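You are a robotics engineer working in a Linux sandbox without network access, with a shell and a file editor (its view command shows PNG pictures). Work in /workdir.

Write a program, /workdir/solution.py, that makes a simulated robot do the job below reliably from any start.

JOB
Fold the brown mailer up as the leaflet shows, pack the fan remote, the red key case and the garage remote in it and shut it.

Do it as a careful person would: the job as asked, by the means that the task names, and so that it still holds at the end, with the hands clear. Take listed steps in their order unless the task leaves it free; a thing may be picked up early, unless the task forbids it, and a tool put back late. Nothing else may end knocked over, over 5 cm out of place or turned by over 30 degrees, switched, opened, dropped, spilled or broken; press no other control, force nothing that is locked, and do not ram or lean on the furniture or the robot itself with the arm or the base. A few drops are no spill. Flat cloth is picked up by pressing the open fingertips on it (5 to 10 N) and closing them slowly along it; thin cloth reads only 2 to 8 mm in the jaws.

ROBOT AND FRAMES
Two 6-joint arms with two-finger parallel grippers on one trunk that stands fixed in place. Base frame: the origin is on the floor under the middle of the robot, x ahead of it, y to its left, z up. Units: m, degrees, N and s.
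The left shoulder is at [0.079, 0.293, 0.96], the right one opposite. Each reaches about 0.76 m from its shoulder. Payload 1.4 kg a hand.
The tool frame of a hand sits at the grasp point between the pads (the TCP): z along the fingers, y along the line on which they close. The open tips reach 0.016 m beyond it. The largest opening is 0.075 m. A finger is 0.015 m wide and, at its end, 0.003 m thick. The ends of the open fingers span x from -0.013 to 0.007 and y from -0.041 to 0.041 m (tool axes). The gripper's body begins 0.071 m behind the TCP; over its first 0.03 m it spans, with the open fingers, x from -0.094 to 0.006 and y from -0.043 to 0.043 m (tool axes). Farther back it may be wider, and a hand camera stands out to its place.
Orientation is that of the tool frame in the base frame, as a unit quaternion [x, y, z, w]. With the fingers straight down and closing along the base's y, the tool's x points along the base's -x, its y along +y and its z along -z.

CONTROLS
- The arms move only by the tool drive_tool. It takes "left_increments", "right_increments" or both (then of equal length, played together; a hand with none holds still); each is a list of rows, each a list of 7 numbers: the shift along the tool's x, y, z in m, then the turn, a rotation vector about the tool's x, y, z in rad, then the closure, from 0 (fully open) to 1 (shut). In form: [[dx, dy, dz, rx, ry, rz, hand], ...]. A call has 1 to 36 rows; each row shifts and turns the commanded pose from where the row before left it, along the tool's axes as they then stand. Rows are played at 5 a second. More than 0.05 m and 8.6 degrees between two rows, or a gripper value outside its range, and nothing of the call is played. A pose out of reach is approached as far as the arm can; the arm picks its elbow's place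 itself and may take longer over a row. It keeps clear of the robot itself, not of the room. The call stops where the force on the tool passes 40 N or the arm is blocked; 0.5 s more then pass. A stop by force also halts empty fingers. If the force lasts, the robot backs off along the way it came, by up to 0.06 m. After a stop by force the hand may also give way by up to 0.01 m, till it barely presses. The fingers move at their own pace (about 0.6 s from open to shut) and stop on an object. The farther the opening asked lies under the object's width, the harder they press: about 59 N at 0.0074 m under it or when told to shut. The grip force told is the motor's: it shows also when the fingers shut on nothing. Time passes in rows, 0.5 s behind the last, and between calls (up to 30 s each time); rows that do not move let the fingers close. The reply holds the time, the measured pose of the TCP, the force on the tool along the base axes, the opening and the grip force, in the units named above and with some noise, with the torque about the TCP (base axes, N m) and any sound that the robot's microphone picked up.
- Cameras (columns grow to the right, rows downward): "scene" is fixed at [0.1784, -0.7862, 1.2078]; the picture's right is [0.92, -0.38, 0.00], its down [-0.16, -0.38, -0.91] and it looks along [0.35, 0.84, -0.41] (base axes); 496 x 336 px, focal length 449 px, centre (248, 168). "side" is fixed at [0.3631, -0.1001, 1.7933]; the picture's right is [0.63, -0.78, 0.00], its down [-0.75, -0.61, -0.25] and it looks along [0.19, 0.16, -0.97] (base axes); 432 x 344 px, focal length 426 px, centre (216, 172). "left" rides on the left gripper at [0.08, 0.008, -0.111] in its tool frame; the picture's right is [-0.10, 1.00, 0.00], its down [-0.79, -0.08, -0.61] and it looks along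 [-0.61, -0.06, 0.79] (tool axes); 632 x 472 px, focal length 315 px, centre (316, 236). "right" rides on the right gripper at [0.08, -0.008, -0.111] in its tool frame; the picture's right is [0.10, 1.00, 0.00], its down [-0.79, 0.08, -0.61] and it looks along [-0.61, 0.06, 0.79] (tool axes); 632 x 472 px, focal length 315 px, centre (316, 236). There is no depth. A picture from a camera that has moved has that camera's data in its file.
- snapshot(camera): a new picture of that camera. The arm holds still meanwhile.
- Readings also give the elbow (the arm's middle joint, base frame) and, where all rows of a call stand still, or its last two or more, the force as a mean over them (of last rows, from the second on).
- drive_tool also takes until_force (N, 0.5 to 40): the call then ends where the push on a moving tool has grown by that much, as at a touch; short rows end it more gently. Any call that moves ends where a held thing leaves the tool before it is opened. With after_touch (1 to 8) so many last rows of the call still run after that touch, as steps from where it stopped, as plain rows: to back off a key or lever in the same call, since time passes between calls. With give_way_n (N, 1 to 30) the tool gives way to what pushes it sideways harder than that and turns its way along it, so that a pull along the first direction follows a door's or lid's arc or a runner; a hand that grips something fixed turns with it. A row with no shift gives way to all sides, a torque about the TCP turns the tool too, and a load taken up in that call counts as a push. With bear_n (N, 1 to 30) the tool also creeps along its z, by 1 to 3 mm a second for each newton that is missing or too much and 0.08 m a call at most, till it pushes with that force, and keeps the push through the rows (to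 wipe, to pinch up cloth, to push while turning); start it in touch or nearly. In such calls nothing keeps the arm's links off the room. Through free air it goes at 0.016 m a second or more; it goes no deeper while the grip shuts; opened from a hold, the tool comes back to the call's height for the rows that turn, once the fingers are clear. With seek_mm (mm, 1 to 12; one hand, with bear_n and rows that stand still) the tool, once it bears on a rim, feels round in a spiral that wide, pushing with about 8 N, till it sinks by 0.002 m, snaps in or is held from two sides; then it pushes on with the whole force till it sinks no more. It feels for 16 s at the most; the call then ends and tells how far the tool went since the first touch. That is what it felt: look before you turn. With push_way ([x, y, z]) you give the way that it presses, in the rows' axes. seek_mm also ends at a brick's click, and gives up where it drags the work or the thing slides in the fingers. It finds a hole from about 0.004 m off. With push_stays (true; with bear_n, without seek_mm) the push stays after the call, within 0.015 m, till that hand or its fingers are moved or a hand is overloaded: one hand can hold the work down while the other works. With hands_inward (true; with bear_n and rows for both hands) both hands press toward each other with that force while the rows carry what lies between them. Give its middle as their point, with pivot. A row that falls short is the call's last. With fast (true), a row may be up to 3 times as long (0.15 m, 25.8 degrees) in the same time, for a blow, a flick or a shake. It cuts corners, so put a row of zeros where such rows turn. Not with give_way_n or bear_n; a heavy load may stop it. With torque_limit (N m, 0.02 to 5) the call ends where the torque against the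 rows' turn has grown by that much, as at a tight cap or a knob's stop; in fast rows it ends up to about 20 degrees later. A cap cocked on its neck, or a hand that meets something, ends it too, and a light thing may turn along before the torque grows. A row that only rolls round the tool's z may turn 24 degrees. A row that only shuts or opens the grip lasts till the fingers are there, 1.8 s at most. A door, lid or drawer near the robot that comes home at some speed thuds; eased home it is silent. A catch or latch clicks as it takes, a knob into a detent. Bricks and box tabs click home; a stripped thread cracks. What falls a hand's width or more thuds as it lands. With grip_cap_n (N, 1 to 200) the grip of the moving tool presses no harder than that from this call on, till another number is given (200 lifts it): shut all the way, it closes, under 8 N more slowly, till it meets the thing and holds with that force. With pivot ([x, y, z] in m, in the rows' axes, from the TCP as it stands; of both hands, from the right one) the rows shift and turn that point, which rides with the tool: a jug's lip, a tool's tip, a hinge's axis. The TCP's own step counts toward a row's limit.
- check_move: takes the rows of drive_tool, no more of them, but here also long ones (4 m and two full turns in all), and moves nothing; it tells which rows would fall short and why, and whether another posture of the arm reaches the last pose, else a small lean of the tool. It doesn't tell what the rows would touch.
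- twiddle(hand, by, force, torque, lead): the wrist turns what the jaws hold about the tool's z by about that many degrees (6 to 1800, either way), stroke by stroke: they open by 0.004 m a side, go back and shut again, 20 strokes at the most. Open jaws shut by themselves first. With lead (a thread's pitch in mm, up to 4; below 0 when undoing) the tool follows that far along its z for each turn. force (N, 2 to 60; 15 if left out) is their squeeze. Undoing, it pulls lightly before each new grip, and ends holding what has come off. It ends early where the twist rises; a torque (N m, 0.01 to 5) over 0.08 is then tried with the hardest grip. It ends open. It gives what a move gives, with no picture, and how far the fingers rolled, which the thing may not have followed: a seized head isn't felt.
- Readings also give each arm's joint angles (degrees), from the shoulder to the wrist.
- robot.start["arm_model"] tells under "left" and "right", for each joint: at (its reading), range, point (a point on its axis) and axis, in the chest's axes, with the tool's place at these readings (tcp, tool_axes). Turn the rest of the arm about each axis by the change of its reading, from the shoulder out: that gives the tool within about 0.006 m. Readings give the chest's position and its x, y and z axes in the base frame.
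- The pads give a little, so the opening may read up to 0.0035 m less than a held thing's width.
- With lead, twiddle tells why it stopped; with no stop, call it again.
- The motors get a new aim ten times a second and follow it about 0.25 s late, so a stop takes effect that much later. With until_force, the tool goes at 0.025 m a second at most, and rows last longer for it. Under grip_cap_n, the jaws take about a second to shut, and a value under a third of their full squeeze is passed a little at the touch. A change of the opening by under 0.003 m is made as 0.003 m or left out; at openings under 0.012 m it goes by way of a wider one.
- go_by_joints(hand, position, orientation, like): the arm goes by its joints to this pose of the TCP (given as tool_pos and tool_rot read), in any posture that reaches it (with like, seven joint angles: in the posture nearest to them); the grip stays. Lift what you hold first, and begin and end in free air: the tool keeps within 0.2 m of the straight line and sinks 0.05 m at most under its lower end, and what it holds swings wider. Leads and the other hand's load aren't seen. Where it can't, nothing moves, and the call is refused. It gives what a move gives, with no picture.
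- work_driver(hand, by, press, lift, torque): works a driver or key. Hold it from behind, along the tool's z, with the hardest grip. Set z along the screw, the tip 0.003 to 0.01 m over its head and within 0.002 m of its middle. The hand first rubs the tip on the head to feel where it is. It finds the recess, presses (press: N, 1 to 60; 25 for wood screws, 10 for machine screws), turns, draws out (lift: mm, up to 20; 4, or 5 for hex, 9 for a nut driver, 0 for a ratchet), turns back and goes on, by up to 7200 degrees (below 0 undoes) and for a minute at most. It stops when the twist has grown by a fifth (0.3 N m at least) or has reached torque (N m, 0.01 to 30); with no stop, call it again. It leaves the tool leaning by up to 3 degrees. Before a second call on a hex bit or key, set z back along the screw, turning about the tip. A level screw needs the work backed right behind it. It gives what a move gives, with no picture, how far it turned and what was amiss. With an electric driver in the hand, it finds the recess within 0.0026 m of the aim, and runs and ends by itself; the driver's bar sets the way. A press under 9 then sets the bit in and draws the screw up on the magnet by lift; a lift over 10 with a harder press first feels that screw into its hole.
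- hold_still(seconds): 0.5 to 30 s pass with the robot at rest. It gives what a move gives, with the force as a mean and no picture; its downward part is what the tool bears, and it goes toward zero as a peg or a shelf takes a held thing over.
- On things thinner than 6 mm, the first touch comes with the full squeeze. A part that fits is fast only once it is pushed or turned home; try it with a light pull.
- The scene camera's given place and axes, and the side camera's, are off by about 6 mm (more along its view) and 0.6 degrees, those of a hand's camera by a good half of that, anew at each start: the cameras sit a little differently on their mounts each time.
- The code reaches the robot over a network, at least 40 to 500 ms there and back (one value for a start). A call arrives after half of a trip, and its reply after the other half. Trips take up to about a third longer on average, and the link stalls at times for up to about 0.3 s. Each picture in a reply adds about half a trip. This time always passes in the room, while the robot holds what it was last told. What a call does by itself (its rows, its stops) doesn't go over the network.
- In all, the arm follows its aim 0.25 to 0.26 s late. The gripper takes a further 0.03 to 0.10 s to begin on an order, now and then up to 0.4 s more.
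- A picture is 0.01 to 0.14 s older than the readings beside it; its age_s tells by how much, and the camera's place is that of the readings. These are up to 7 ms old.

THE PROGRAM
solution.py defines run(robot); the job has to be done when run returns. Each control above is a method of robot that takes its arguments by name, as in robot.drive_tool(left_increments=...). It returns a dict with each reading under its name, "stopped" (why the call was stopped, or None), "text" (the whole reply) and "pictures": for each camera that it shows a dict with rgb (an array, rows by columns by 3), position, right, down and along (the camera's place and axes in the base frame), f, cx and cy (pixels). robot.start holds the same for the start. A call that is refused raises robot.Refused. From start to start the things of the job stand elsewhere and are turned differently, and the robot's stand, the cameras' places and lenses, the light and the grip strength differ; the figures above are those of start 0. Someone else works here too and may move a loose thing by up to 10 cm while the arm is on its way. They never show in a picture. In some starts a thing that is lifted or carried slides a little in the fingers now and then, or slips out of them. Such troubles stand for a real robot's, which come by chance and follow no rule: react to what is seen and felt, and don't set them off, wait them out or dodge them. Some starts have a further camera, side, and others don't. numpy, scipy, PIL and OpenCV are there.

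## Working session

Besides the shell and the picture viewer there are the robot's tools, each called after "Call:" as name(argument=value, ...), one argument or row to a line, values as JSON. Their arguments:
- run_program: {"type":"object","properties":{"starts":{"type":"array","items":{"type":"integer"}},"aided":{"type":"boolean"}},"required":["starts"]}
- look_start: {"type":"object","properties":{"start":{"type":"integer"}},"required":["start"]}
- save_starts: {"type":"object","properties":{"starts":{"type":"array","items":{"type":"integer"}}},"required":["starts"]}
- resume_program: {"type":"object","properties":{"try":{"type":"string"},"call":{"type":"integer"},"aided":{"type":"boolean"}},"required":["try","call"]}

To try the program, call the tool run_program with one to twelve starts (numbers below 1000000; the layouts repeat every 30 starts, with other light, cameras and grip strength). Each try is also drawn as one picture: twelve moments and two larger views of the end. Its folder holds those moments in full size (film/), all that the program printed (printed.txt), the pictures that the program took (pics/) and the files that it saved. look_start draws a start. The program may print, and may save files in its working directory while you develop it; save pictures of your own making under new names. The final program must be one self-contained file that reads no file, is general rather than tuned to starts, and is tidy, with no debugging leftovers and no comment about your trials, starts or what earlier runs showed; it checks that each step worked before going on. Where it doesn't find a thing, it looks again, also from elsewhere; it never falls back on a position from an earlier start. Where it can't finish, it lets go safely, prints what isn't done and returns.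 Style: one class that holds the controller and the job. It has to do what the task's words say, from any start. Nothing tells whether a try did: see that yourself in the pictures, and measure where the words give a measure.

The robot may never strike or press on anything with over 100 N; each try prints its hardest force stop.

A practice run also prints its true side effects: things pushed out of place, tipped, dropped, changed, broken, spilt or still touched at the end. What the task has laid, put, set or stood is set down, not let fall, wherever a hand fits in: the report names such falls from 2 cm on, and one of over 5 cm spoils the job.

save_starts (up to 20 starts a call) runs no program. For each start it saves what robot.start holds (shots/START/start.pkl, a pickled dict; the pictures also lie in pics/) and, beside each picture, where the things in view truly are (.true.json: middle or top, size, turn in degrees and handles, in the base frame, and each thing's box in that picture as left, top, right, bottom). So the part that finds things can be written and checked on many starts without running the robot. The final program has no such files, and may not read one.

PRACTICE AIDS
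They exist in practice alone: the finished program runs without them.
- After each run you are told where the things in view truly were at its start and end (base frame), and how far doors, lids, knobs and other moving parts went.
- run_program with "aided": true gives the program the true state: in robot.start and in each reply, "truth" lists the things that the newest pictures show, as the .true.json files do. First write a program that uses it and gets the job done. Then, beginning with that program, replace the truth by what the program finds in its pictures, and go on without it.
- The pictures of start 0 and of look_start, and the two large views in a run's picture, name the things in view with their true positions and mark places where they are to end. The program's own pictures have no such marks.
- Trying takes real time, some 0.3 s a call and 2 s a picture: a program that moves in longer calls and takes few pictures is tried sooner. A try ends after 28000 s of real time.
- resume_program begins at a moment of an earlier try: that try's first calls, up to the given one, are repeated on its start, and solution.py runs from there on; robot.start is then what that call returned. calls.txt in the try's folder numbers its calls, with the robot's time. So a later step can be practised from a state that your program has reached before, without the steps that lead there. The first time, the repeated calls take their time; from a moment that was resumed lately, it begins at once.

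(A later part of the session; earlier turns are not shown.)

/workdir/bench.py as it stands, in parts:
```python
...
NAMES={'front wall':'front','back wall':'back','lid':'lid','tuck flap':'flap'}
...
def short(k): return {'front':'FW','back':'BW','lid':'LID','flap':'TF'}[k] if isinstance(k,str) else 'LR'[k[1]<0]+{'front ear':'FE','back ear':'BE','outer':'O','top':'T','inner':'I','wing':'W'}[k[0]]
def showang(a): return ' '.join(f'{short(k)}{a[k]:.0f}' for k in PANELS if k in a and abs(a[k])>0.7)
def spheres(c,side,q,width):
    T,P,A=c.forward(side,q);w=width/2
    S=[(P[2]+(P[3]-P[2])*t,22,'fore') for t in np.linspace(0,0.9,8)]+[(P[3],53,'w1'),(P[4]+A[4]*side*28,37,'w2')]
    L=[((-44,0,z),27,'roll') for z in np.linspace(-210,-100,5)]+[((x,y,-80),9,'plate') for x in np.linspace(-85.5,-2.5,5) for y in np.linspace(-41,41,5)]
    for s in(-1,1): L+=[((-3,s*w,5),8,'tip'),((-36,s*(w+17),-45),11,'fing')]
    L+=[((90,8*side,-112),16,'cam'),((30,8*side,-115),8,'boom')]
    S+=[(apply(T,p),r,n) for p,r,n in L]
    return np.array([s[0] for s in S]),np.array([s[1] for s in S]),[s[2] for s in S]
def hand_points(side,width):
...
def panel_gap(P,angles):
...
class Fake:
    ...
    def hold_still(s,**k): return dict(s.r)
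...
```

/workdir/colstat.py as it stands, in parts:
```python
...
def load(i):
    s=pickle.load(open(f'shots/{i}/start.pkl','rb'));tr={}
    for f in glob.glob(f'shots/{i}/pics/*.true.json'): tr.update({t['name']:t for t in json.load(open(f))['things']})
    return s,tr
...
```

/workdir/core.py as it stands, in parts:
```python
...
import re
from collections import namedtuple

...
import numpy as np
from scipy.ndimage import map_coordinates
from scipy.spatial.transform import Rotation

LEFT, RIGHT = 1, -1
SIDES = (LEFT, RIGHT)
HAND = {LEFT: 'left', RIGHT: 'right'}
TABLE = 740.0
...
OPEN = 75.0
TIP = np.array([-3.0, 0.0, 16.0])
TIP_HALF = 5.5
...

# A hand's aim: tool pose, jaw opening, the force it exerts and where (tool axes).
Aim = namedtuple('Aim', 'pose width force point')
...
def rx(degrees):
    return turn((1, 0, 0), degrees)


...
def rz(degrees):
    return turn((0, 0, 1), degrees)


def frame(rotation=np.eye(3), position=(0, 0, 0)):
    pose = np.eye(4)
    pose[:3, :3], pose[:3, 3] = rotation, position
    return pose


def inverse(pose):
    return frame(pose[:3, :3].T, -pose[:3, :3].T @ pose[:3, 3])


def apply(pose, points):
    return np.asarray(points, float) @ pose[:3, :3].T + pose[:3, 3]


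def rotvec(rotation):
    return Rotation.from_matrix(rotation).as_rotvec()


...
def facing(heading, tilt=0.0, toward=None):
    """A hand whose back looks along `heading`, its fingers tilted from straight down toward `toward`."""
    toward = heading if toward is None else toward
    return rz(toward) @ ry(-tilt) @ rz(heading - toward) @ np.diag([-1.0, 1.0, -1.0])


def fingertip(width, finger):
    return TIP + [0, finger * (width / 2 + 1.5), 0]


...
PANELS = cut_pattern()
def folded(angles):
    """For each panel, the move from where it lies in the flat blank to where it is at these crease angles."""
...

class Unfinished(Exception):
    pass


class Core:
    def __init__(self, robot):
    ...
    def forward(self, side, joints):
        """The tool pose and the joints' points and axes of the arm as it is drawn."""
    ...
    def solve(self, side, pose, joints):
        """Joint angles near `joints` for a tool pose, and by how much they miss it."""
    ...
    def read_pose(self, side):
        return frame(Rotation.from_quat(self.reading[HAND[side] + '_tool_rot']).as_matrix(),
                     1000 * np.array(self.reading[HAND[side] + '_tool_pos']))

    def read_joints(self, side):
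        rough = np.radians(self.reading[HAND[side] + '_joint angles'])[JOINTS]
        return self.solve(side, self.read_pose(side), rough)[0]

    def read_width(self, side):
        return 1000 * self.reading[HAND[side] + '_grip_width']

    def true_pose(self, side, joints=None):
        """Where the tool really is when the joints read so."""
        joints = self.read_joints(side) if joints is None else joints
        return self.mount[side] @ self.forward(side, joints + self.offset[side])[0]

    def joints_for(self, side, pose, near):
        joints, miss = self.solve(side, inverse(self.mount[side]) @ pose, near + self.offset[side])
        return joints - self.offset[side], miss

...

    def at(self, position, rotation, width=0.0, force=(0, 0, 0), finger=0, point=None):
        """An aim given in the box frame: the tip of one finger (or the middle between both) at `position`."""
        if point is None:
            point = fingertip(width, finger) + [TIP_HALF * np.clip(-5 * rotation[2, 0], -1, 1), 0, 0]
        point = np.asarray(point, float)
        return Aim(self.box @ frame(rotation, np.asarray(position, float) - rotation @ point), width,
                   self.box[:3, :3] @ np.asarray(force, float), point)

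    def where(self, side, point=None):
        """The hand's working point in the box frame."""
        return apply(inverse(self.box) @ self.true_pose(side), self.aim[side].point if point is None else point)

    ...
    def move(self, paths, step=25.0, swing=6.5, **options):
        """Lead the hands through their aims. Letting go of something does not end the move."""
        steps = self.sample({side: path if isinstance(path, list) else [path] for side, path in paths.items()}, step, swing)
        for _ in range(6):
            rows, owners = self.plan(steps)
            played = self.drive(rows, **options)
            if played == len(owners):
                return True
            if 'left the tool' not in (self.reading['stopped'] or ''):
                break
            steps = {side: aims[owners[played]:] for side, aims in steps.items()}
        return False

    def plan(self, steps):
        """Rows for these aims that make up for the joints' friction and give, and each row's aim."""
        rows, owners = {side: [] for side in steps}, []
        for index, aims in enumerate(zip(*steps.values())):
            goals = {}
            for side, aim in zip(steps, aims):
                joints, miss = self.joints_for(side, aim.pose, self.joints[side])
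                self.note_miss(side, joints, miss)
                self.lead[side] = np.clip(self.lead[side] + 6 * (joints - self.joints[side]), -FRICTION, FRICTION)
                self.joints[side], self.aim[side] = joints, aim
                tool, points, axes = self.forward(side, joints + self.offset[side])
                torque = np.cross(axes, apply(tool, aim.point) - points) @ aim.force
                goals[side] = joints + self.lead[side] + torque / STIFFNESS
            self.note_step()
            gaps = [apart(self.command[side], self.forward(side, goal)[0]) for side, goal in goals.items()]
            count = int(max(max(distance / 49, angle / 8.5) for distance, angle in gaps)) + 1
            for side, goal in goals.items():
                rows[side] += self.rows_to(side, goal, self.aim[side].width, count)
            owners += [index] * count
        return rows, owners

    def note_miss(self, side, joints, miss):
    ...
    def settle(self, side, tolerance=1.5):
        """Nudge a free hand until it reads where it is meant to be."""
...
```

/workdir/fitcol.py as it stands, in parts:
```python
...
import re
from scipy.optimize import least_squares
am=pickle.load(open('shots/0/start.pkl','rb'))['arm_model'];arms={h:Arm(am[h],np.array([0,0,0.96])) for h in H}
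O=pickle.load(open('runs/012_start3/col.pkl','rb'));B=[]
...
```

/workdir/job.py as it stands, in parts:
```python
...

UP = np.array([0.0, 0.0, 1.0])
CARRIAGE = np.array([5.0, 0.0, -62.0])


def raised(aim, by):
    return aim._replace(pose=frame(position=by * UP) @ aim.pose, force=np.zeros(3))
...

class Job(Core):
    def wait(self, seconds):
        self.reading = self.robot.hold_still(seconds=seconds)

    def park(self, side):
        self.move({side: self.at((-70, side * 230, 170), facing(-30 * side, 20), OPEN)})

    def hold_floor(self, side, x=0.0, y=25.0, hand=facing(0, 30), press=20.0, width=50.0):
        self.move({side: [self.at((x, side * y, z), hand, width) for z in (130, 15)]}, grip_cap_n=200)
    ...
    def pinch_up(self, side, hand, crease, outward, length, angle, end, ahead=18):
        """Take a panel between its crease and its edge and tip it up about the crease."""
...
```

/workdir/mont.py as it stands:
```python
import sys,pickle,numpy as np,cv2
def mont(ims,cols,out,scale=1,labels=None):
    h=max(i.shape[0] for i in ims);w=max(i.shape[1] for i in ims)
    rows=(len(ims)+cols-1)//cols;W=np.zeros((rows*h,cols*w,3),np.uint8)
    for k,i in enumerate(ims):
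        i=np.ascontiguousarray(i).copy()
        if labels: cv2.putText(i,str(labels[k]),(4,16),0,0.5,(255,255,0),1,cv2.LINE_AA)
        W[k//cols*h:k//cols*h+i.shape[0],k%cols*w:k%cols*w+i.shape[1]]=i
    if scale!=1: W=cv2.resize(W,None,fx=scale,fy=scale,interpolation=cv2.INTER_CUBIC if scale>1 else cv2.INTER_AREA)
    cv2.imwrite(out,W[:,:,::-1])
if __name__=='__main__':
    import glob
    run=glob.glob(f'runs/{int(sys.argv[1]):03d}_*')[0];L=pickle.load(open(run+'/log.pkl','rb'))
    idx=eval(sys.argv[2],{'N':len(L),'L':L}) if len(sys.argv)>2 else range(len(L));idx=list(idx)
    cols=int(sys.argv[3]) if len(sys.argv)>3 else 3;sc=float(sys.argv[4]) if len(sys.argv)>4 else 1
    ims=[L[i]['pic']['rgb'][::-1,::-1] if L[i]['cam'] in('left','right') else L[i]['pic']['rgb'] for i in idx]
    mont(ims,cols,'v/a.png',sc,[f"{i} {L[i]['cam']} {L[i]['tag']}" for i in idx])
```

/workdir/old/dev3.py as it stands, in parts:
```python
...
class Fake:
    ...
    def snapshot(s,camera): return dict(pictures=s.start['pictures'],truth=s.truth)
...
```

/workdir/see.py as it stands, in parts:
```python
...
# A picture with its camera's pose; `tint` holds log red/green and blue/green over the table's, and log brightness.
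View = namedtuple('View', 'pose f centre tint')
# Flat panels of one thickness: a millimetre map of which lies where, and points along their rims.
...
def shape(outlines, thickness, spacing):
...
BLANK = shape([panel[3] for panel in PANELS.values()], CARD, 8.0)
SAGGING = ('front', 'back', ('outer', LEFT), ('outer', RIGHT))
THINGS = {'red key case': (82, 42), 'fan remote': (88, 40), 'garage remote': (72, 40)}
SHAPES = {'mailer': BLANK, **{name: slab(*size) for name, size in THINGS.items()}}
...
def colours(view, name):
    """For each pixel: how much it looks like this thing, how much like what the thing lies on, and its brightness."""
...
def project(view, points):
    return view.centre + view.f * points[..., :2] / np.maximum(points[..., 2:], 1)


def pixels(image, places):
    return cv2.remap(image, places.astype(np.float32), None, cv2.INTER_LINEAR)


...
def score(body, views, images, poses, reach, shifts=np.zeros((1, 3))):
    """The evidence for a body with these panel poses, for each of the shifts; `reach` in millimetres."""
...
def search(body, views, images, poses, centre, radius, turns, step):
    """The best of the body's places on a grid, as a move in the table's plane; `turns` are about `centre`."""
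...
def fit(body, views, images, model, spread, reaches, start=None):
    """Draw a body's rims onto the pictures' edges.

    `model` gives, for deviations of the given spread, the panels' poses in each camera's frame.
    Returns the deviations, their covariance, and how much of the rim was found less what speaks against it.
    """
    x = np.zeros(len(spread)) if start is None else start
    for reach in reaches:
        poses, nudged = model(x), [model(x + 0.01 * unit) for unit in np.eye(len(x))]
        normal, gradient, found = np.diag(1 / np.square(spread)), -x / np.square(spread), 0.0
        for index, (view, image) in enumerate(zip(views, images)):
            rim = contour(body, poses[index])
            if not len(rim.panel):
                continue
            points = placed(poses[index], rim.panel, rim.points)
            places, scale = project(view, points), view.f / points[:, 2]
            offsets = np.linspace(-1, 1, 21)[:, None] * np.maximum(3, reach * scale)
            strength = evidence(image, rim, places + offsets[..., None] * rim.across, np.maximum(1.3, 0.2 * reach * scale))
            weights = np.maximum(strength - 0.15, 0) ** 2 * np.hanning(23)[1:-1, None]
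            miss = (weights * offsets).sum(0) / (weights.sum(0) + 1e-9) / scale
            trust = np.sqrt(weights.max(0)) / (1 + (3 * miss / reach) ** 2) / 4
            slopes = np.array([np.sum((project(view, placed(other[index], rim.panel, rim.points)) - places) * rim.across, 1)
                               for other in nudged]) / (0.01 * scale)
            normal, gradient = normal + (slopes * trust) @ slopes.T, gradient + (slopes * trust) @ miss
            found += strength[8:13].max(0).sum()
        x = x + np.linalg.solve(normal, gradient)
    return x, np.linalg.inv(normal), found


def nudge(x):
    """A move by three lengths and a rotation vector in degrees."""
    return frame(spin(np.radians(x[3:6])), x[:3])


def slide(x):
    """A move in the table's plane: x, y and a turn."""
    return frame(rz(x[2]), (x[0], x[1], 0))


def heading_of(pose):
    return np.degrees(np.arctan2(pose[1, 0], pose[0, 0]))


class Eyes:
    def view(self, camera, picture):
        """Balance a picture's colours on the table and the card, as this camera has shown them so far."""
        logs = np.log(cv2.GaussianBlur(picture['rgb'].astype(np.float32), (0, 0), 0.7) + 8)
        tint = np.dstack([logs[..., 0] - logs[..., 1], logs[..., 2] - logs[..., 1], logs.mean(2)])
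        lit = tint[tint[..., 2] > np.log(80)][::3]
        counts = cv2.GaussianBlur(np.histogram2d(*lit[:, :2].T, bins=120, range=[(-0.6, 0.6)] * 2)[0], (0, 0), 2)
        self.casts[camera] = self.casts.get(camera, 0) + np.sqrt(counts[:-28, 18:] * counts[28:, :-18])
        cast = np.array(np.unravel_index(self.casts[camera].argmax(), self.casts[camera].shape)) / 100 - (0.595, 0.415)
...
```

View /workdir/v/a.png

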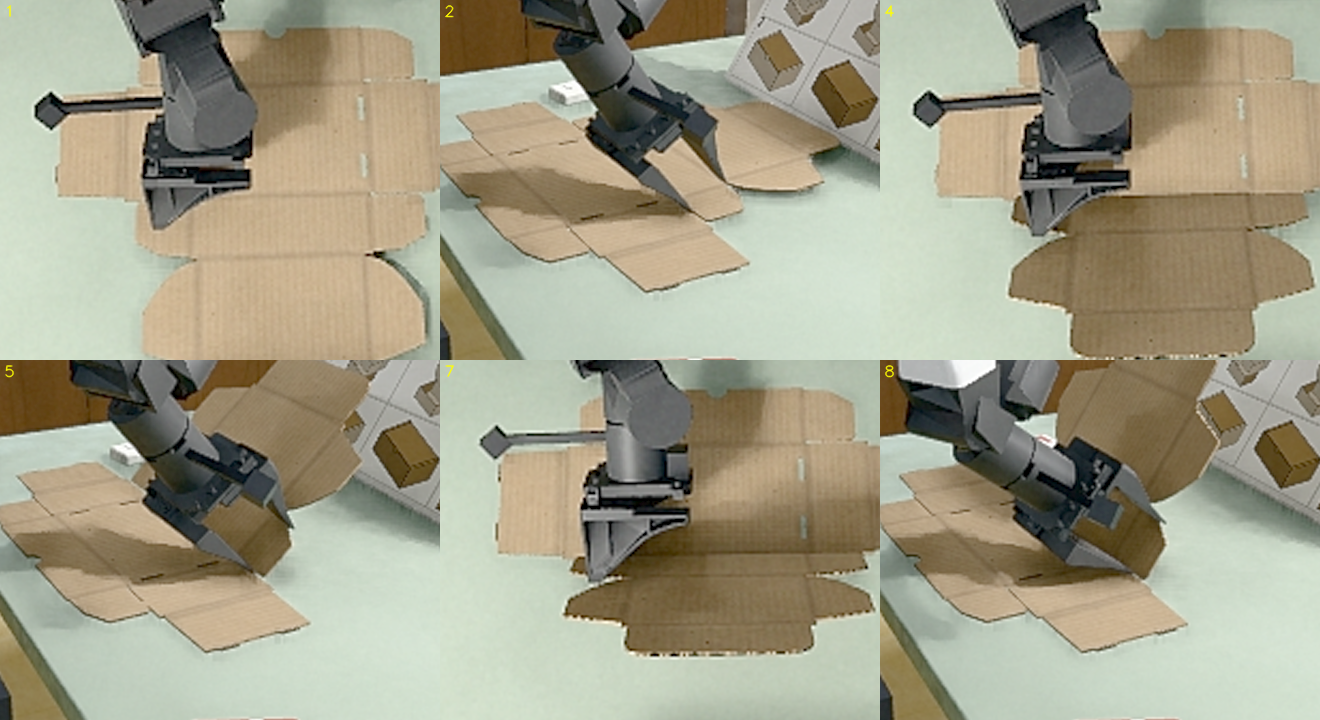

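```bash
cd /workdir; cp core.py old/core_v2.py; cp bench.py old/bench_v2.py
python3 - <<'E'
s=open('core.py').read()
s=s.replace('''def fingertip(width, finger):
    return TIP + [0, finger * (width / 2 + 1.5), 0]
''','''def aim_in(ground, position, rotation, width=0.0, force=(0, 0, 0), finger=0, point=None):
    """An aim given in the frame `ground`: the tip of one finger (or the middle between both) at `position`."""
    if point is None:
        point = TIP + [TIP_HALF * np.clip(-5 * rotation[2, 0], -1, 1), finger * (width / 2 + 1.5), 0]
    point = np.asarray(point, float)
    return Aim(ground @ frame(rotation, np.asarray(position, float) - rotation @ point), width,
               ground[:3, :3] @ np.asarray(force, float), point)


def raised(aim, by):
    return aim._replace(pose=frame(position=by * UP) @ aim.pose, force=np.zeros(3))


def backed(aim, by):
    return aim._replace(pose=aim.pose @ frame(position=(0, 0, -by)), force=np.zeros(3))
''')
a=s.index("    def at(self");b=s.index("    def where(")
s=s[:a]+'''    def at(self, *place, **details):
        return aim_in(self.box, *place, **details)

'''+s[b:]
s=s.replace("TIP = np.array([-3.0","UP = np.array([0.0, 0.0, 1.0])\nTIP = np.array([-3.0")
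s=s.replace('''class Unfinished(Exception):
    pass


''','')
s=s.replace('''            if played == len(owners):
                return True
''','''            if played == len(owners):
                return
''').replace('''            steps = {side: aims[owners[played]:] for side, aims in steps.items()}
        return False
''','''            steps = {side: aims[owners[played]:] for side, aims in steps.items()}
        raise RuntimeError(self.reading['stopped'] or 'a pose was out of reach')

    def travel(self, paths, **options):
        """Move briskly through free air."""
        self.move(paths, 45.0, 8.3, **options)

    def wait(self, seconds):
        self.reading = self.robot.hold_still(seconds=seconds)

    def within_reach(self, side, aims):
        """Whether a hand can take these aims without meeting its joints' ends or the robot's platform."""
        joints, limits = np.radians([-30 * side, 80, 70, -60, 0, 0]), self.chain[side]['range']
        for aim in aims:
            joints, miss = self.joints_for(side, aim.pose, joints)
            if miss > 0.5 or np.minimum(joints - limits[:, 0], limits[:, 1] - joints).min() < np.radians(4):
                return False
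            tool, points, _ = self.forward(side, joints)
            balls = np.r_[apply(tool, HAND_BALLS[:, :3]), points[3:5]]
            gaps = np.linalg.norm(np.maximum(np.abs(balls - PLATFORM[0]) - PLATFORM[1], 0), axis=1)
            if (gaps - np.r_[HAND_BALLS[:, 3], 53, 50]).min() < 18:
                return False
        return True
''')
s=s.replace('''# A hand's aim''','''# Balls that hold a hand's body and camera (tool axes, radius), and the robot's platform (middle, half size).
HAND_BALLS = np.array([(-44, 0, -200, 30), (-44, 0, -120, 30), (90, 0, -112, 22)]
                      + [(x, y, -80, 12) for x in (-85, -2) for y in (-41, 41)], float)
PLATFORM = np.array([(-40, 0, 827.5), (200, 433, 27.5)])

# A hand's aim''')
s=s.replace("from scipy.ndimage import map_coordinates\n","from scipy.optimize import least_squares\n")
open('core.py','w').write(s)
s=open('job.py').read()
a=s.index("UP = np");b=s.index("class Job")
s=s[:a]+"CARRIAGE = np.array([5.0, 0.0, -62.0])\n\n\n"+s[b:]
s=s.replace('''    def wait(self, seconds):
        self.reading = self.robot.hold_still(seconds=seconds)

''','')
open('job.py','w').write(s)
s=open('see.py').read()
s=s[:s.index('class Eyes')]+'''def camera_pose(picture):
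    axes = np.c_[picture['right'], picture['down'], picture['along']]
    return frame(Rotation.from_matrix(axes).as_matrix(), 1000 * np.array(picture['position']))


def panel_poses(box, angles):
    return box @ np.array(list(folded(angles).values()))


def offset_between(a, b):
    """How far b lies from a on the table, and by what angle it is turned."""
    return np.linalg.norm(b[:2, 3] - a[:2, 3]), heading_of(inverse(a) @ b)


class Eyes(Core):
    def __init__(self, robot):
        super().__init__(robot)
        cameras = robot.start['pictures']
        self.fixed = [camera for camera in cameras if camera not in HAND.values()]
        self.holder = {side: inverse(self.read_pose(side)) @ camera_pose(cameras[HAND[side]]) for side in SIDES}
        self.lens = {camera: np.eye(4) for camera in cameras}
        self.casts = {}
        self.things = {}
        self.locked = set()

    # ---- seeing ---------------------------------------------------------------------------------

    def balance(self, camera, rgb):
        """A picture's tint, balanced on the table and the card as this camera has shown them so far."""
        logs = np.log(cv2.GaussianBlur(rgb.astype(np.float32), (0, 0), 0.7) + 8)
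        tint = np.dstack([logs[..., 0] - logs[..., 1], logs[..., 2] - logs[..., 1], logs.mean(2)])
        lit = tint[tint[..., 2] > np.log(80)][::3]
        counts = cv2.GaussianBlur(np.histogram2d(*lit[:, :2].T, bins=120, range=[(-0.6, 0.6)] * 2)[0], (0, 0), 2)
        self.casts[camera] = self.casts.get(camera, 0) + np.sqrt(counts[:-28, 18:] * counts[28:, :-18])
        cast = np.array(np.unravel_index(self.casts[camera].argmax(), self.casts[camera].shape)) / 100 - (0.595, 0.415)
        table = lit[np.linalg.norm(lit[:, :2] - cast, axis=1) < 0.05, 2]
        return (tint - (*cast, np.median(table) if len(table) > 200 else np.log(170))).astype(np.float32)

    def view(self, camera, picture=None):
        picture = picture or self.robot.snapshot(camera=camera)['pictures'][camera]
        pose, joints = camera_pose(picture), None
        for side in SIDES:
            if camera == HAND[side]:
                joints = self.solve(side, pose @ inverse(self.holder[side]), self.read_joints(side))[0]
                pose = self.true_pose(side, joints) @ self.holder[side]
        return View(pose @ self.lens[camera], picture['f'], np.array([picture['cx'], picture['cy']]) - 0.5,
                    self.balance(camera, picture['rgb']), joints)

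    def views_of(self, point):
        """New pictures from the fixed cameras and from each hand that looks toward the point."""
        seen = {side: apply(inverse(self.true_pose(side) @ self.holder[side]), point) for side in SIDES}
        hands = [HAND[side] for side, (x, y, z) in seen.items() if 120 < z < 600 and abs(x) < z and abs(y) < 0.75 * z]
        return [self.view(camera) for camera in self.fixed + hands]

    def find(self, name, views, pose, radius):
        """Where a flat-lying thing is within `radius` of `pose`, and how much of its rim shows there."""
        body, images = SHAPES[name], [colours(view, name) for view in views]
        if name == 'mailer':
            panels, rounds = panel_poses(np.eye(4), {}), [(radius, range(0, 360, 10), 20), (21, range(-6, 7, 2), 7)]
        else:
            panels, rounds = np.eye(4)[None], [(radius, range(0, 180, 20), 9), (12, range(-15, 16, 5), 4)]
        for grid in rounds:
            pose = search(body, views, images, pose @ panels, pose[:3, 3], *grid)[0] @ pose
        x, _, found = fit(body, views, images, lambda x: [inverse(view.pose) @ pose @ slide(x) @ panels for view in views],
                          [20, 20, 10], (12, 8, 6))
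        return pose @ slide(x), found

    def follow(self, views, images, box, expected):
        """How well a mailer near this pose and these crease angles can explain the pictures; its pose; its angles."""
        prior = {**self.angles, **expected}
        spread = {name: 25.0 if name in expected else 6.0 if name in SAGGING else 3.0
                  for name in prior if name not in self.locked}
        angles = dict(prior)
        for reach, step, width in ((5, 6, 3.0), (3, 3, 1.5)):
            box = search(BLANK, views, images, panel_poses(box, angles), box[:3, 3], 3 * reach, (-step / 2, 0, step / 2), reach)[0] @ box
            for name, sigma in spread.items():
                count = width * sigma // step
                angles[name] = max(np.clip(angles[name] + step * np.arange(-count, count + 1), -3, 135), key=lambda angle: score(
                    BLANK, views, images, panel_poses(box, {**angles, name: angle}), reach) - ((angle - prior[name]) / sigma) ** 2)

        def state(x):
            return box @ slide(x), {**prior, **{name: prior[name] + change for name, change in zip(spread, x[3:])}}

        def model(x):
            poses = panel_poses(*state(x))
            return [inverse(view.pose) @ poses for view in views]

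        x = fit(BLANK, views, images, model, [10, 10, 4, *spread.values()], (8, 6, 5),
                np.r_[0, 0, 0, [angles[name] - prior[name] for name in spread]])[0]
        return score(BLANK, views, images, panel_poses(*state(x)), 3)[0], *state(x)

    def look(self, *guesses):
        """Bring the mailer's pose and angles up to date; each guess names creases that may have changed much."""
        views, guesses = self.views_of(self.box[:3, 3] + 40 * UP), guesses or [{}]
        images = [colours(view, 'mailer') for view in views]
        best = max((self.follow(views, images, self.box, guess) for guess in guesses), key=lambda result: result[0])
        moved = search(BLANK, views, images, panel_poses(best[1], {**self.angles, **guesses[0]}), best[1][:3, 3],
                       120, range(-36, 37, 6), 12)[0] @ best[1]
        distance, angle = offset_between(best[1], moved)
        if distance > 15 or abs(angle) > 7:
            other = self.follow(views, images, moved, guesses[0])
            best = other if other[0] > 1.2 * best[0] + 10 else best
        _, self.box, self.angles = best
        return best[0]
'''
s=s.replace("'pose f centre tint')","'pose f centre tint joints')")
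open('see.py','w').write(s)
E
cat > prep.py <<'E'
from see import *

WORKPLACE = frame(position=(390, 0, TABLE))
# Where the left hand goes to look, in the workplace's frame: x, y, z, heading, tilt, lean. The right hand mirrors it.
VIEWPOINTS = [(-70, 230, 170, -45, 10, 0), (-110, 160, 190, -30, 45, 35), (-110, 110, 130, 30, 25, -35),
              (-110, 230, 75, 30, -15, -35), (30, 160, 75, -30, -15, 0), (-40, 160, 75, -115, -15, 35),
              (110, 110, 75, -115, 25, 0), (-40, 160, 75, -90, 45, -35), (-40, 230, 75, -90, 45, 35),
              (110, 230, 75, -60, 45, 35)]
LOOKOUTS = [(-50, 250, 190, 0, 0, 0), (20, 170, 190, 35, 0, 0), (-20, 380, 170, -30, 10, 0)]
# How far an arm may be off: its joints' zeros, its camera's place and axes, its foot's place and lean.
ARM_SPREAD = np.array([2.3] * 6 + [3.0] * 3 + [0.35] * 3 + [15.0] * 3 + [1.0] * 2)
CELL = 5
GRID = np.dstack([*np.meshgrid(np.arange(100, 900, CELL), np.arange(-600, 600, CELL), indexing='ij'),
                  np.full((160, 240), TABLE)])


def footprint(pose, outlines):
    """The cells of the table's grid that these outlines cover."""
    cells = np.zeros(GRID.shape[:2], np.uint8)
    for outline in outlines:
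        corners = apply(pose, np.c_[outline, np.zeros(len(outline))])
        cv2.fillPoly(cells, [np.rint((corners - GRID[0, 0])[:, 1::-1] / CELL).astype(np.int32)], 1)
    return cells > 0


def oblong(x0, x1, y0, y1):
    return [(x0, y0), (x1, y0), (x1, y1), (x0, y1)]


def clearance(cells):
    return CELL * cv2.distanceTransform(cells.astype(np.uint8), cv2.DIST_L2, 5)


class Prep(Eyes):
    # ---- getting to know the arms and the table -------------------------------------------------

    def go_to_look(self, x, y, z, heading, tilt, lean):
        self.travel({side: aim_in(WORKPLACE, (x, side * y, z), rz(side * heading) @ rx(side * lean) @ facing(0, tilt), OPEN, point=TIP)
                     for side in SIDES})

    def sight(self, view, radius):
        """Where a camera truly is, from how it sees the flat blank, and the covariance of that; None if it does not."""
        images, flat = [colours(view, 'mailer')], panel_poses(self.box, {})
        start = inverse(search(BLANK, [view], images, flat, self.box[:3, 3], radius, range(-8, 9, 2), 9)[0]) @ view.pose
        spread = [10, 10, 15, 1, 1, 1] if view.joints is None else [30, 30, 30, 5, 5, 5]
        x, covariance, found = fit(BLANK, [view], images, lambda x: [inverse(start @ nudge(x)) @ flat], spread,
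                                   (28, 20, 14, 9, 6, 5, 5))
        self.tell(f'sight {found:.0f} {x}')
        return (start @ nudge(x), covariance) if found > 45 else None

    def fit_arm(self, side, sightings):
        """Set an arm's errors so that they explain where its camera was."""
        foot = frame(position=self.chain[side]['points'][0])
        noise = np.diag([1.2] * 3 + [0.25] * 3) ** 2
        weights = [np.linalg.inv(np.linalg.cholesky(2 * covariance + noise)) for _, _, covariance in sightings]

        def misses(x):
            errors = x * ARM_SPREAD
            self.offset[side], self.lens[HAND[side]] = np.radians(errors[:6]), nudge(errors[6:12])
            self.mount[side] = foot @ nudge(np.r_[errors[12:], 0]) @ inverse(foot)
            gaps = [inverse(pose) @ self.true_pose(side, joints) @ self.holder[side] @ self.lens[HAND[side]]
                    for joints, pose, _ in sightings]
            return np.concatenate([x] + [weight @ np.r_[gap[:3, 3], np.degrees(rotvec(gap[:3, :3]))]
                                         for weight, gap in zip(weights, gaps)])

        result = misses(least_squares(misses, np.zeros(len(ARM_SPREAD)), loss='soft_l1', f_scale=2.0).x)
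        self.aim[side] = self.aim[side]._replace(pose=self.true_pose(side, self.joints[side]))
        return np.sqrt(np.mean(result[len(ARM_SPREAD):] ** 2))

    def calibrate(self):
        """Find the blank, then correct all cameras and both arms on it. Returns the pictures, or None if it failed."""
        self.go_to_look(*VIEWPOINTS[0])
        views = [self.view(camera) for camera in self.fixed]
        self.box = self.find('mailer', views[-1:], frame(position=(430, 0, TABLE)), 280)[0]
        for camera, view in zip(self.fixed, views):
            sighting = self.sight(view, 45)
            if sighting is None:
                return None
            self.lens[camera] = self.lens[camera] @ inverse(view.pose) @ sighting[0]
        sightings, misfit, views = {side: [] for side in SIDES}, {}, []
        for index, viewpoint in enumerate(VIEWPOINTS):
            if index:
                self.go_to_look(*viewpoint)
            for side in SIDES:
                view = self.view(HAND[side])
                sighting = self.sight(view, 54 if len(sightings[side]) < 3 else 27)
                if sighting is not None:
                    views.append(view._replace(pose=sighting[0]))
                    sightings[side].append((view.joints, *sighting))
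                    misfit[side] = self.fit_arm(side, sightings[side])
        self.tell(f'misfit {misfit}')
        return views if all(len(sightings[side]) >= 7 and misfit[side] < 1.6 for side in SIDES) else None

    def survey(self):
        """Calibrate, map the table and find the things."""
        for camera, picture in self.robot.start['pictures'].items():
            self.balance(camera, picture['rgb'])
        for _ in range(3):
            earlier = self.calibrate()
            self.go_to_look(*LOOKOUTS[0])
            views = [self.view(camera) for camera in self.lens]
            if earlier and offset_between(self.box, self.find('mailer', views, self.box, 120)[0])[0] < 3:
                break
        else:
            raise RuntimeError('the mailer could not be made out')
        earlier += [self.view(camera, self.robot.start['pictures'][camera]) for camera in self.fixed]
        tints = [pixels(colours(view, 'mailer'), project(view, apply(inverse(view.pose), GRID))) for view in views + earlier]
        bare = np.any([(tint[..., 1] > 0.6) & (tint[..., 2] > -0.5) for tint in tints], 0)
        bare = cv2.morphologyEx(bare.astype(np.uint8), cv2.MORPH_OPEN, np.ones((4, 4)))
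        _, parts, sizes, _ = cv2.connectedComponentsWithStats(bare)
        self.bare = (bare > 0) & (sizes[parts, cv2.CC_STAT_AREA] > 600)
        self.table = cv2.fillConvexPoly(np.zeros_like(bare), cv2.convexHull(cv2.findNonZero(self.bare.astype(np.uint8))), 1) > 0
        for name in THINGS:
            self.seek(name, views)
        self.bare |= self.table & (clearance(~self.covered(self.box, THINGS)) < 16)

    def seek(self, name, views=None):
        """Search the whole table for a thing, from one lookout after another."""
        for lookout in LOOKOUTS:
            if views is None:
                self.go_to_look(*lookout)
                views = [self.view(camera) for camera in self.lens]
            pose, found = self.find(name, views, frame(position=(480, 0, TABLE)), 500)
            self.tell(f'seek {name} {pose[:2, 3]} {found:.0f}')
            if found > 35:
                self.things[name] = pose
                return
            views = None
        raise RuntimeError(f'the {name} was not found')

    def covered(self, box, names):
        """The cells under the mailer, were it at `box`, and under these things."""
        cells = np.zeros(GRID.shape[:2], bool)
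        for pose, (_, _, _, outline) in zip(panel_poses(box, self.angles), PANELS.values()):
            cells |= footprint(pose, [outline])
        for name in names:
            length, width = THINGS[name]
            cells |= footprint(self.things[name], [oblong(-length / 2, length / 2, -width / 2, width / 2)])
        return cells

    # ---- moving the things ----------------------------------------------------------------------

    def grips(self, name, tilts):
        """The ways to take a thing that are within reach, the plainest first: (hand, thing's pose, hand's axes on it)."""
        pose = self.things[name]
        near = LEFT if pose[1, 3] > 0 else RIGHT
        slants = [(0, 0)] if tilts is PACKING_TILTS else [(0, 0), (0, 10), (0, -10), (12, 10), (-12, -10), (12, -10), (-12, 10)]
        for skew, lean in slants:
            for side in (near, -near):
                ends = sorted((pose, pose @ frame(rz(180))), key=lambda end: abs(heading_of(end) + 25 * side))
                for end in ends:
                    for tilt in tilts:
                        hand = rz(skew) @ rx(lean) @ facing(0, tilt)
                        if self.within_reach(side, self.way_to(end, hand)):
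                            yield side, end, hand

    @staticmethod
    def way_to(pose, hand, width=68.0):
        """The aims by which a hand comes to a thing at this pose."""
        grip = aim_in(pose, (0, 0, 5 + 14 * abs(hand[2, 1])), hand, width)
        return [raised(backed(grip, 30), 35), backed(grip, 30), grip]

    def pick(self, name, side, pose, hand):
        """Go to a thing, look whether it still lies there, and lift it a little. Tells whether the hand has it."""
        way = self.way_to(pose, hand)
        self.travel({side: [raised(self.aim[side], max(0, 110 - self.where(side)[2])), raised(way[0], 50), way[0]]}, grip_cap_n=200)
        self.things[name], found = self.find(name, self.views_of(pose[:3, 3]), pose, 120)
        distance, angle = offset_between(pose, self.things[name])
        angle = (angle + 90) % 180 - 90
        self.tell(f'hover {name} {found:.0f} {distance:.1f} {angle:.1f}', name)
        if found < 25:
            self.seek(name)
        if found < 25 or distance > 12 or abs(angle) > 12:
            return False
        way = self.way_to(frame(pose[:3, :3] @ rz(angle), self.things[name][:3, 3]), hand)
        self.move({side: way[1:]}, step=12)
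        self.settle(side)
        self.move({side: [way[2]._replace(width=0)] * 6}, grip_cap_n=25)
        if abs(self.read_width(side) - THINGS[name][1]) > 6:
            self.move({side: [way[2]] * 3 + way[::-1]}, step=12)
            return False
        self.move({side: raised(self.aim[side], 26)}, step=12)
        return self.holds(side)

    def holds(self, side):
        return self.read_width(side) > 30

    def set_down(self, side, aim):
        """Lower what the hand holds to the aim, let go and back off."""
        opened = aim._replace(width=self.read_width(side) + 7)
        self.move({side: [aim, aim._replace(force=-3 * UP)]}, step=5)
        self.move({side: [opened] * 3})
        self.move({side: [backed(opened, 25), raised(backed(opened, 40), 70)]}, step=10)

    def spots(self, name, side, blocked):
        """Free places for a thing that suit this hand, the handiest first."""
        foot = self.chain[side]['points'][0]
        others = self.covered(self.box, [other for other in self.things if other != name])
        room = clearance((clearance(self.bare) > 8) & ~blocked & (clearance(~others) > 15))
        places = GRID[::2, ::2][room[::2, ::2] > 28]
        costs = np.abs(np.linalg.norm((places - foot)[:, :2], axis=1) - 420) + 0.4 * np.linalg.norm(places - self.things[name][:3, 3], axis=1)
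        for place in places[np.argsort(costs)]:
            outward = np.degrees(np.arctan2(*(place - foot)[1::-1]))
            for swing in (0, 30, -30):
                pose = frame(rz(outward + swing), place)
                ends = np.rint((apply(pose, [(-26, 0, 0), (26, 0, 0)]) - GRID[0, 0])[:, :2] / CELL).astype(int)
                if room[tuple(np.clip(ends, 0, np.array(room.shape) - 1).T)].min() > 28:
                    yield pose
                    break

    def put_aside(self, name, blocked):
        """Move a thing to a free place, if possible one from which it can be packed."""
        for side, pose, hand in islice(self.grips(name, ALL_TILTS), 6):
            spots = [spot for spot in islice(self.spots(name, side, blocked), 0, 240, 6) if self.within_reach(side, self.way_to(spot, hand))]
            if spots:
                break
        else:
            raise RuntimeError(f'there is no way to move the {name}')
        spot = next((spot for spot in spots if self.within_reach(side, self.way_to(spot, facing(0, PACKING_TILTS[0])))), spots[0])
        self.tell(f'aside {name} {HAND[side]} {pose[:2, 3]} {heading_of(pose):.0f} -> {spot[:2, 3]} {heading_of(spot):.0f}')
        if self.pick(name, side, pose, hand):
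            aim = self.way_to(spot, hand, 0)[2]
            self.move({side: raised(aim, 26)})
            if self.holds(side):
                self.set_down(side, aim)
                self.things[name] = spot
        self.park(side)
        self.things[name], found = self.find(name, self.views_of(self.things[name][:3, 3]), self.things[name], 120)
        self.tell(f'put {name} {found:.0f}', name)
        if found < 25:
            self.seek(name)

    def park(self, *sides):
        self.travel({side: [raised(self.aim[side], max(0, 130 - self.where(side)[2]))._replace(width=self.aim[side].width),
                            aim_in(WORKPLACE, (-60, side * 230, 170), facing(-45 * side, 10), OPEN)] for side in sides})

    # ---- bringing the blank to where the hands can fold it --------------------------------------

    def choose_place(self):
        """Square in front of the robot: the floor on the table, the lid clear of what stands behind it.

        The front wall's edge lies well on the table or well beyond it, so that a finger can get at it.
        """
        strip, x = np.abs(GRID[0, :, 1] + 15) < 70, GRID[:, 0, 0]
        edge = x[self.table[:, strip].all(1).argmax()]
        far = x[((self.bare[:, strip].mean(1) < 0.7) & (x > 600)).argmax()]
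        best = min(range(372, 420, 2), key=lambda middle: abs(middle - 385) + 9 * max(0, edge + 62 - middle)
                   + 3 * max(0, middle + 293 - far) + 2 * max(0, 24 - abs(middle - 129 - edge)))
        self.tell(f'edge {edge} far {far} best {best}')
        return frame(position=(best, -15, TABLE))

    def make_room(self):
        """Move the things out of the way of the blank and of the fingers that will fold it."""
        angle = heading_of(self.box)
        way = [frame(rz(angle), position) for position in np.linspace(self.box[:3, 3], self.place[:3, 3], 12)]
        way += [self.place @ frame(rz(turned)) for turned in np.linspace(angle, 0, 25)]
        blocked = footprint(self.place, [oblong(-55, 35, -280, 280), oblong(70, 175, -230, 0), oblong(-175, 0, -140, 0)])
        blocked = clearance(~np.any([blocked] + [self.covered(box, []) for box in way], 0))
        for name in THINGS:
            for _ in range(3):
                length, width = THINGS[name]
                if blocked[footprint(self.things[name], [oblong(-length / 2, length / 2, -width / 2, width / 2)])].min() > 9:
                    break
                self.put_aside(name, blocked < 14)

    def drag(self):
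        """Press two fingertips on the blank, slide it to its place and turn it as far as one stroke goes."""
        turned = np.clip(-heading_of(self.box), -60, 60)
        middle = apply(self.box, (15, 0, 0))
        stops = [self.box, frame(self.box[:3, :3], self.place[:3, 3])]
        stops += [stops[1] @ frame(rz(angle)) for angle in np.linspace(0, turned, 2 + int(abs(turned) / 10))[1:]]
        paths = {}
        for side in SIDES:
            spot = apply(inverse(self.box), middle + rz(-turned / 2) @ (0, side * 88, 2))
            points = [apply(stop, spot) for stop in stops]

            def aim(point, force=(0, 0, 0)):
                reach = point - self.chain[side]['points'][0]
                tilt = np.interp(np.linalg.norm(reach[:2]), [400, 620], [15, 42])
                return aim_in(np.eye(4), point, facing(np.degrees(np.arctan2(reach[1], reach[0])), tilt), 0, force)

            paths[side] = [raised(aim(points[0]), 70), raised(aim(points[0]), 12), aim(points[0]), aim(points[0], -7 * UP)]
            for a, b in zip(points, points[1:]):
                force = 4.0 * (b - a) / max(4, np.linalg.norm(b - a)) - 7 * UP
                paths[side] += [aim(a + 0.1 * (b - a), force), aim(b, force)]
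            paths[side] += [paths[side][-1], aim(points[-1]), raised(aim(points[-1]), 50)]
        self.travel({side: path[:2] for side, path in paths.items()}, grip_cap_n=200)
        self.move({side: path[2:] for side, path in paths.items()}, step=9)
        self.box = stops[-1]

    def square_up(self):
        for _ in range(8):
            distance, angle = offset_between(self.place, self.box)
            self.tell(f'off {distance:.1f} {angle:.1f}', 'mailer')
            if distance < 8 and abs(angle) < 2.5:
                return
            self.make_room()
            self.drag()
            self.park(*SIDES)
            self.look()
        raise RuntimeError('the blank could not be slid into reach')
E
sed -i 's/^from collections import namedtuple/from collections import namedtuple\nfrom itertools import islice/' core.py
sed -i 's/^CELL = 5/PACKING_TILTS = (30, 22, 37)\nALL_TILTS = (30, 20, 40, 10, 50, 58, 0, -10)\nCELL = 5/' prep.py
cat > rig.py <<'E'
"development harness v3: the real perception runs; truth (aided) is only printed"
import pickle,json,glob,os,sys,time,traceback
from bench import NAMES,short,showang,spheres,hand_points,panel_gap,Fake
from prep import *
np.set_printoptions(precision=1,suppress=True,linewidth=170)
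class Link:
    def __init__(s,robot,n=0):
        s.r=robot;s.n=n;s.start=robot.start;s.Refused=getattr(robot,'Refused',RuntimeError);s.log=[];s.truth={t['name']:t for t in robot.start.get('truth') or []};s.tag='';s.t=0;s.fresh={}
    def __getattr__(s,k):
        f=getattr(s.r,k)
        def g(**a):
            s.n+=1;r=f(**a);s.t=r.get('t',s.t)
            if k=='snapshot':
                tr={t['name']:t for t in r.get('truth') or []};s.truth.update(tr);s.fresh.update(tr);c=a['camera']
                s.log.append(dict(tag=s.tag,cam=c,pic=r['pictures'][c],truth=r.get('truth'),call=s.n))
            elif k=='drive_tool': s.fresh={}
            if r.get('stopped'): print('  STOP',s.n,r['stopped'][:130])
            for l in r.get('text','').split('\n'):
                if 'sound' in l or 'heard' in l or 'out of reach' in l: print('  !',s.n,l[:170])
            return r
        return g
class Rig:
    dry=False;gauge=None;worst={};quiet=()
    def true_of(s,name):
        t=s.robot.truth.get('brown mailer' if name=='mailer' else name)
        return t and frame(rz(t['yaw']+90),[1000*t['centre'][0],1000*t['centre'][1],TABLE])
    def tell(s,text,name=None):
        if text.split()[0] in s.quiet: return
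        if name and not s.dry and s.true_of(name) is not None:
            if s.gauge is None: s.gauge=s.box@inverse(s.true_of('mailer'))
            T=s.gauge@s.true_of(name);P=s.box if name=='mailer' else s.things[name];a=heading_of(inverse(T)@P)
            text+=f' | err {P[:2,3]-T[:2,3]} {(a+90)%180-90:.1f}'
        print(f'  {s.robot.n}',text)
    def view(s,camera,picture=None):
        v=super().view(camera,picture)
        if picture is None: s.robot.log[-1]['pose']=v.pose
        return v
    def look(s,*guesses):
        if s.dry:
            if guesses: s.angles.update(guesses[0])
            return 999
        before=dict(box=s.box,angles=dict(s.angles),locked=set(s.locked),guesses=guesses);first=len(s.robot.log);q=super().look(*guesses)
        s.robot.log[-1]['look']=dict(before,first=first,after=(s.box,dict(s.angles)),gauge=s.gauge,casts=dict(s.casts))
        a={NAMES[k[13:]]:t['now'] for k,t in s.robot.fresh.items() if 'now' in t and k[13:] in NAMES};named={k for g in guesses for k in g}
        txt=' '.join(f"{'*'*(k in named)}{short(k)}{a[k]:.0f}"+(f'({s.angles[k]-a[k]:+.0f})' if abs(s.angles[k]-a[k])>3 else '') for k in PANELS if k in a and (k in named or abs(s.angles[k]-a[k])>5 or (abs(a[k])>3 and k not in s.locked)))
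        s.tell(f'[{first}] t{s.robot.t:.0f} q{q:.0f} {s.box[:2,3].round()} {heading_of(s.box):.0f} {txt if a else showang(s.angles)}','mailer');return q
    def mark(s,tag):
        print('== mark',tag,'call',s.robot.n,'t',s.robot.t,f'real {time.time()-s.began:.0f}');s.robot.tag=tag
        if not s.dry: pickle.dump(dict({k:v for k,v in s.__dict__.items() if k not in('robot','began','quiet')},calls=s.robot.n),open(f'mark_{tag}.pkl','wb'))
    def low(s,key,v,what):
        if key not in s.worst or v<s.worst[key][0]: s.worst={**s.worst,key:(v,what)}
    def note_miss(s,h,q,miss):
        if miss>2: s.low('UNREACH',-miss,(HAND[h],np.degrees(q).round()))
        lim=s.chain[h]['range'];m=np.degrees(np.minimum(q-lim[:,0],lim[:,1]-q))
        if m.min()<2: s.low('LIMIT',m.min(),(HAND[h],int(m.argmin())))
    def note_step(s):
        S={h:spheres(s,h,s.joints[h],s.aim[h].width) for h in SIDES};(p,r,n),(p2,r2,n2)=S[1],S[-1]
        D=np.linalg.norm(p[:,None]-p2,axis=2)-r[:,None]-r2;i,j=np.unravel_index(D.argmin(),D.shape)
        if D.min()<12: s.low('HANDS',D.min(),(n[i],n2[j]))
        for h,(p,r,n) in S.items():
            d=np.linalg.norm(np.maximum(np.abs(p-[-40,0,827.5])-[200,433,27.5],0),axis=1)-r
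            if d.min()<15: s.low('PLATFORM',d.min(),(HAND[h],n[d.argmin()]))
            if s.dry:
                P,N=hand_points(h,s.aim[h].width);P=apply(inverse(s.box)@s.aim[h].pose,P);z=np.where([k[0]=='f' for k in N],99,P[:,2])
                if z.min()<10: s.low('TABLE',z.min(),(HAND[h],N[z.argmin()]))
                if s.dry=='touch':
                    for k,d in panel_gap(P,s.angles).items():
                        if d.min()<3: s.low(f'touch {HAND[h][0]} '+('floor' if k=='floor' else short(k)),d.min(),N[d.argmin()])
    def drive(s,rows,**kw):
        if s.worst: print('  WARN',s.robot.n+1,'; '.join(f'{k} {v[0]:.0f} {v[1]}' for k,v in s.worst.items()));s.worst={}
        return super().drive(rows,**kw)
    def save(s):
        if not s.dry: pickle.dump(s.robot.log,open('log.pkl','wb'))
def make(Job,robot,resume=None,dry=False):
    B=type('B',(Rig,Job),{})
    if resume:
        run,tag=resume;st=pickle.load(open(glob.glob(f'/workdir/runs/{run}*/mark_{tag}.pkl')[0],'rb'));b=B.__new__(B);n=st.pop('calls');b.__dict__.update(st);b.robot=Link(robot,n)
        if dry: robot.T={h:b.command[h].copy() for h in SIDES}
    else: b=B(Link(robot))
    b.dry=dry;b.began=time.time()
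    if dry: b.settle=lambda *a,**k:None
    return b
E
cat > t_dry1.py <<'E'
from rig import *
from colstat import load
for i in eval(sys.argv[1]):
    print('---',i);d=make(Prep,Fake(i),dry=True);s,tr=load(i);t=tr['brown mailer'];d.box=frame(rz(t['yaw']+90),[*1000*np.array(t['centre'][:2]),TABLE])
    for v in VIEWPOINTS[:(99 if i==0 else 1)]+LOOKOUTS[:(9 if i==0 else 1)]: d.go_to_look(*v)
    d.place=frame(position=(385,-15,TABLE))
    while offset_between(d.place,d.box)[0]>1 or abs(heading_of(d.box))>1: d.drag();d.park(*SIDES)
E
python3 t_dry1.py "range(30)" | tr '\n' ' ' | sed 's/---/\n/g' | cut -c1-600
```

```text
 0   WARN 6 HANDS 7 ('w2', 'w2') 
 1 
 2 
 3 
 4 
 5 
 6 
 7 
 8 
 9 
 10 
 11 
 12 
 13 
 14 
 15 
 16 
 17 
 18 
 19 
 20 
 21 
 22 
 23 
 24 
 25 
 26 
 27 
 28 
 29 
```

```bash
cd /workdir; sed -i 's/(-40, 160, 75, -115, -15, 35)/(-40, 180, 75, -115, -15, 35)/' prep.py; python3 t_dry1.py "[0]"
cat > solution.py <<'E'
import sys; sys.path.insert(0,'/workdir')
from rig import *
def run(robot):
    d=make(Prep,robot);d.quiet=('sight',)
    try: job(d)
    except Exception: traceback.print_exc(limit=-3,file=sys.stdout)
    finally: d.save()
def job(d):
    d.survey();d.tell('box','mailer')
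    for n in THINGS: d.tell(n,n)
    d.mark('surveyed');d.place=d.choose_place();d.square_up();d.mark('square')
    out=[]
    for x,y,R in((-40,90,lambda s:facing(-90*s,10)),(0,190,lambda s:facing(0,20)),(90,110,lambda s:facing(-60*s,50))):
        d.travel({s:d.at((x,s*y,40),R(s)) for s in SIDES});d.move({s:[d.at((x,s*y,6),R(s)),d.at((x,s*y,1),R(s),0,-4*UP)] for s in SIDES},step=6)
        out+=[d.where(s)[2]-3 for s in SIDES];d.move({s:raised(d.aim[s],40) for s in SIDES})
    print('touch z',np.array(out));d.park(*SIDES);d.mark('end')
E
```

```text
--- 0
```

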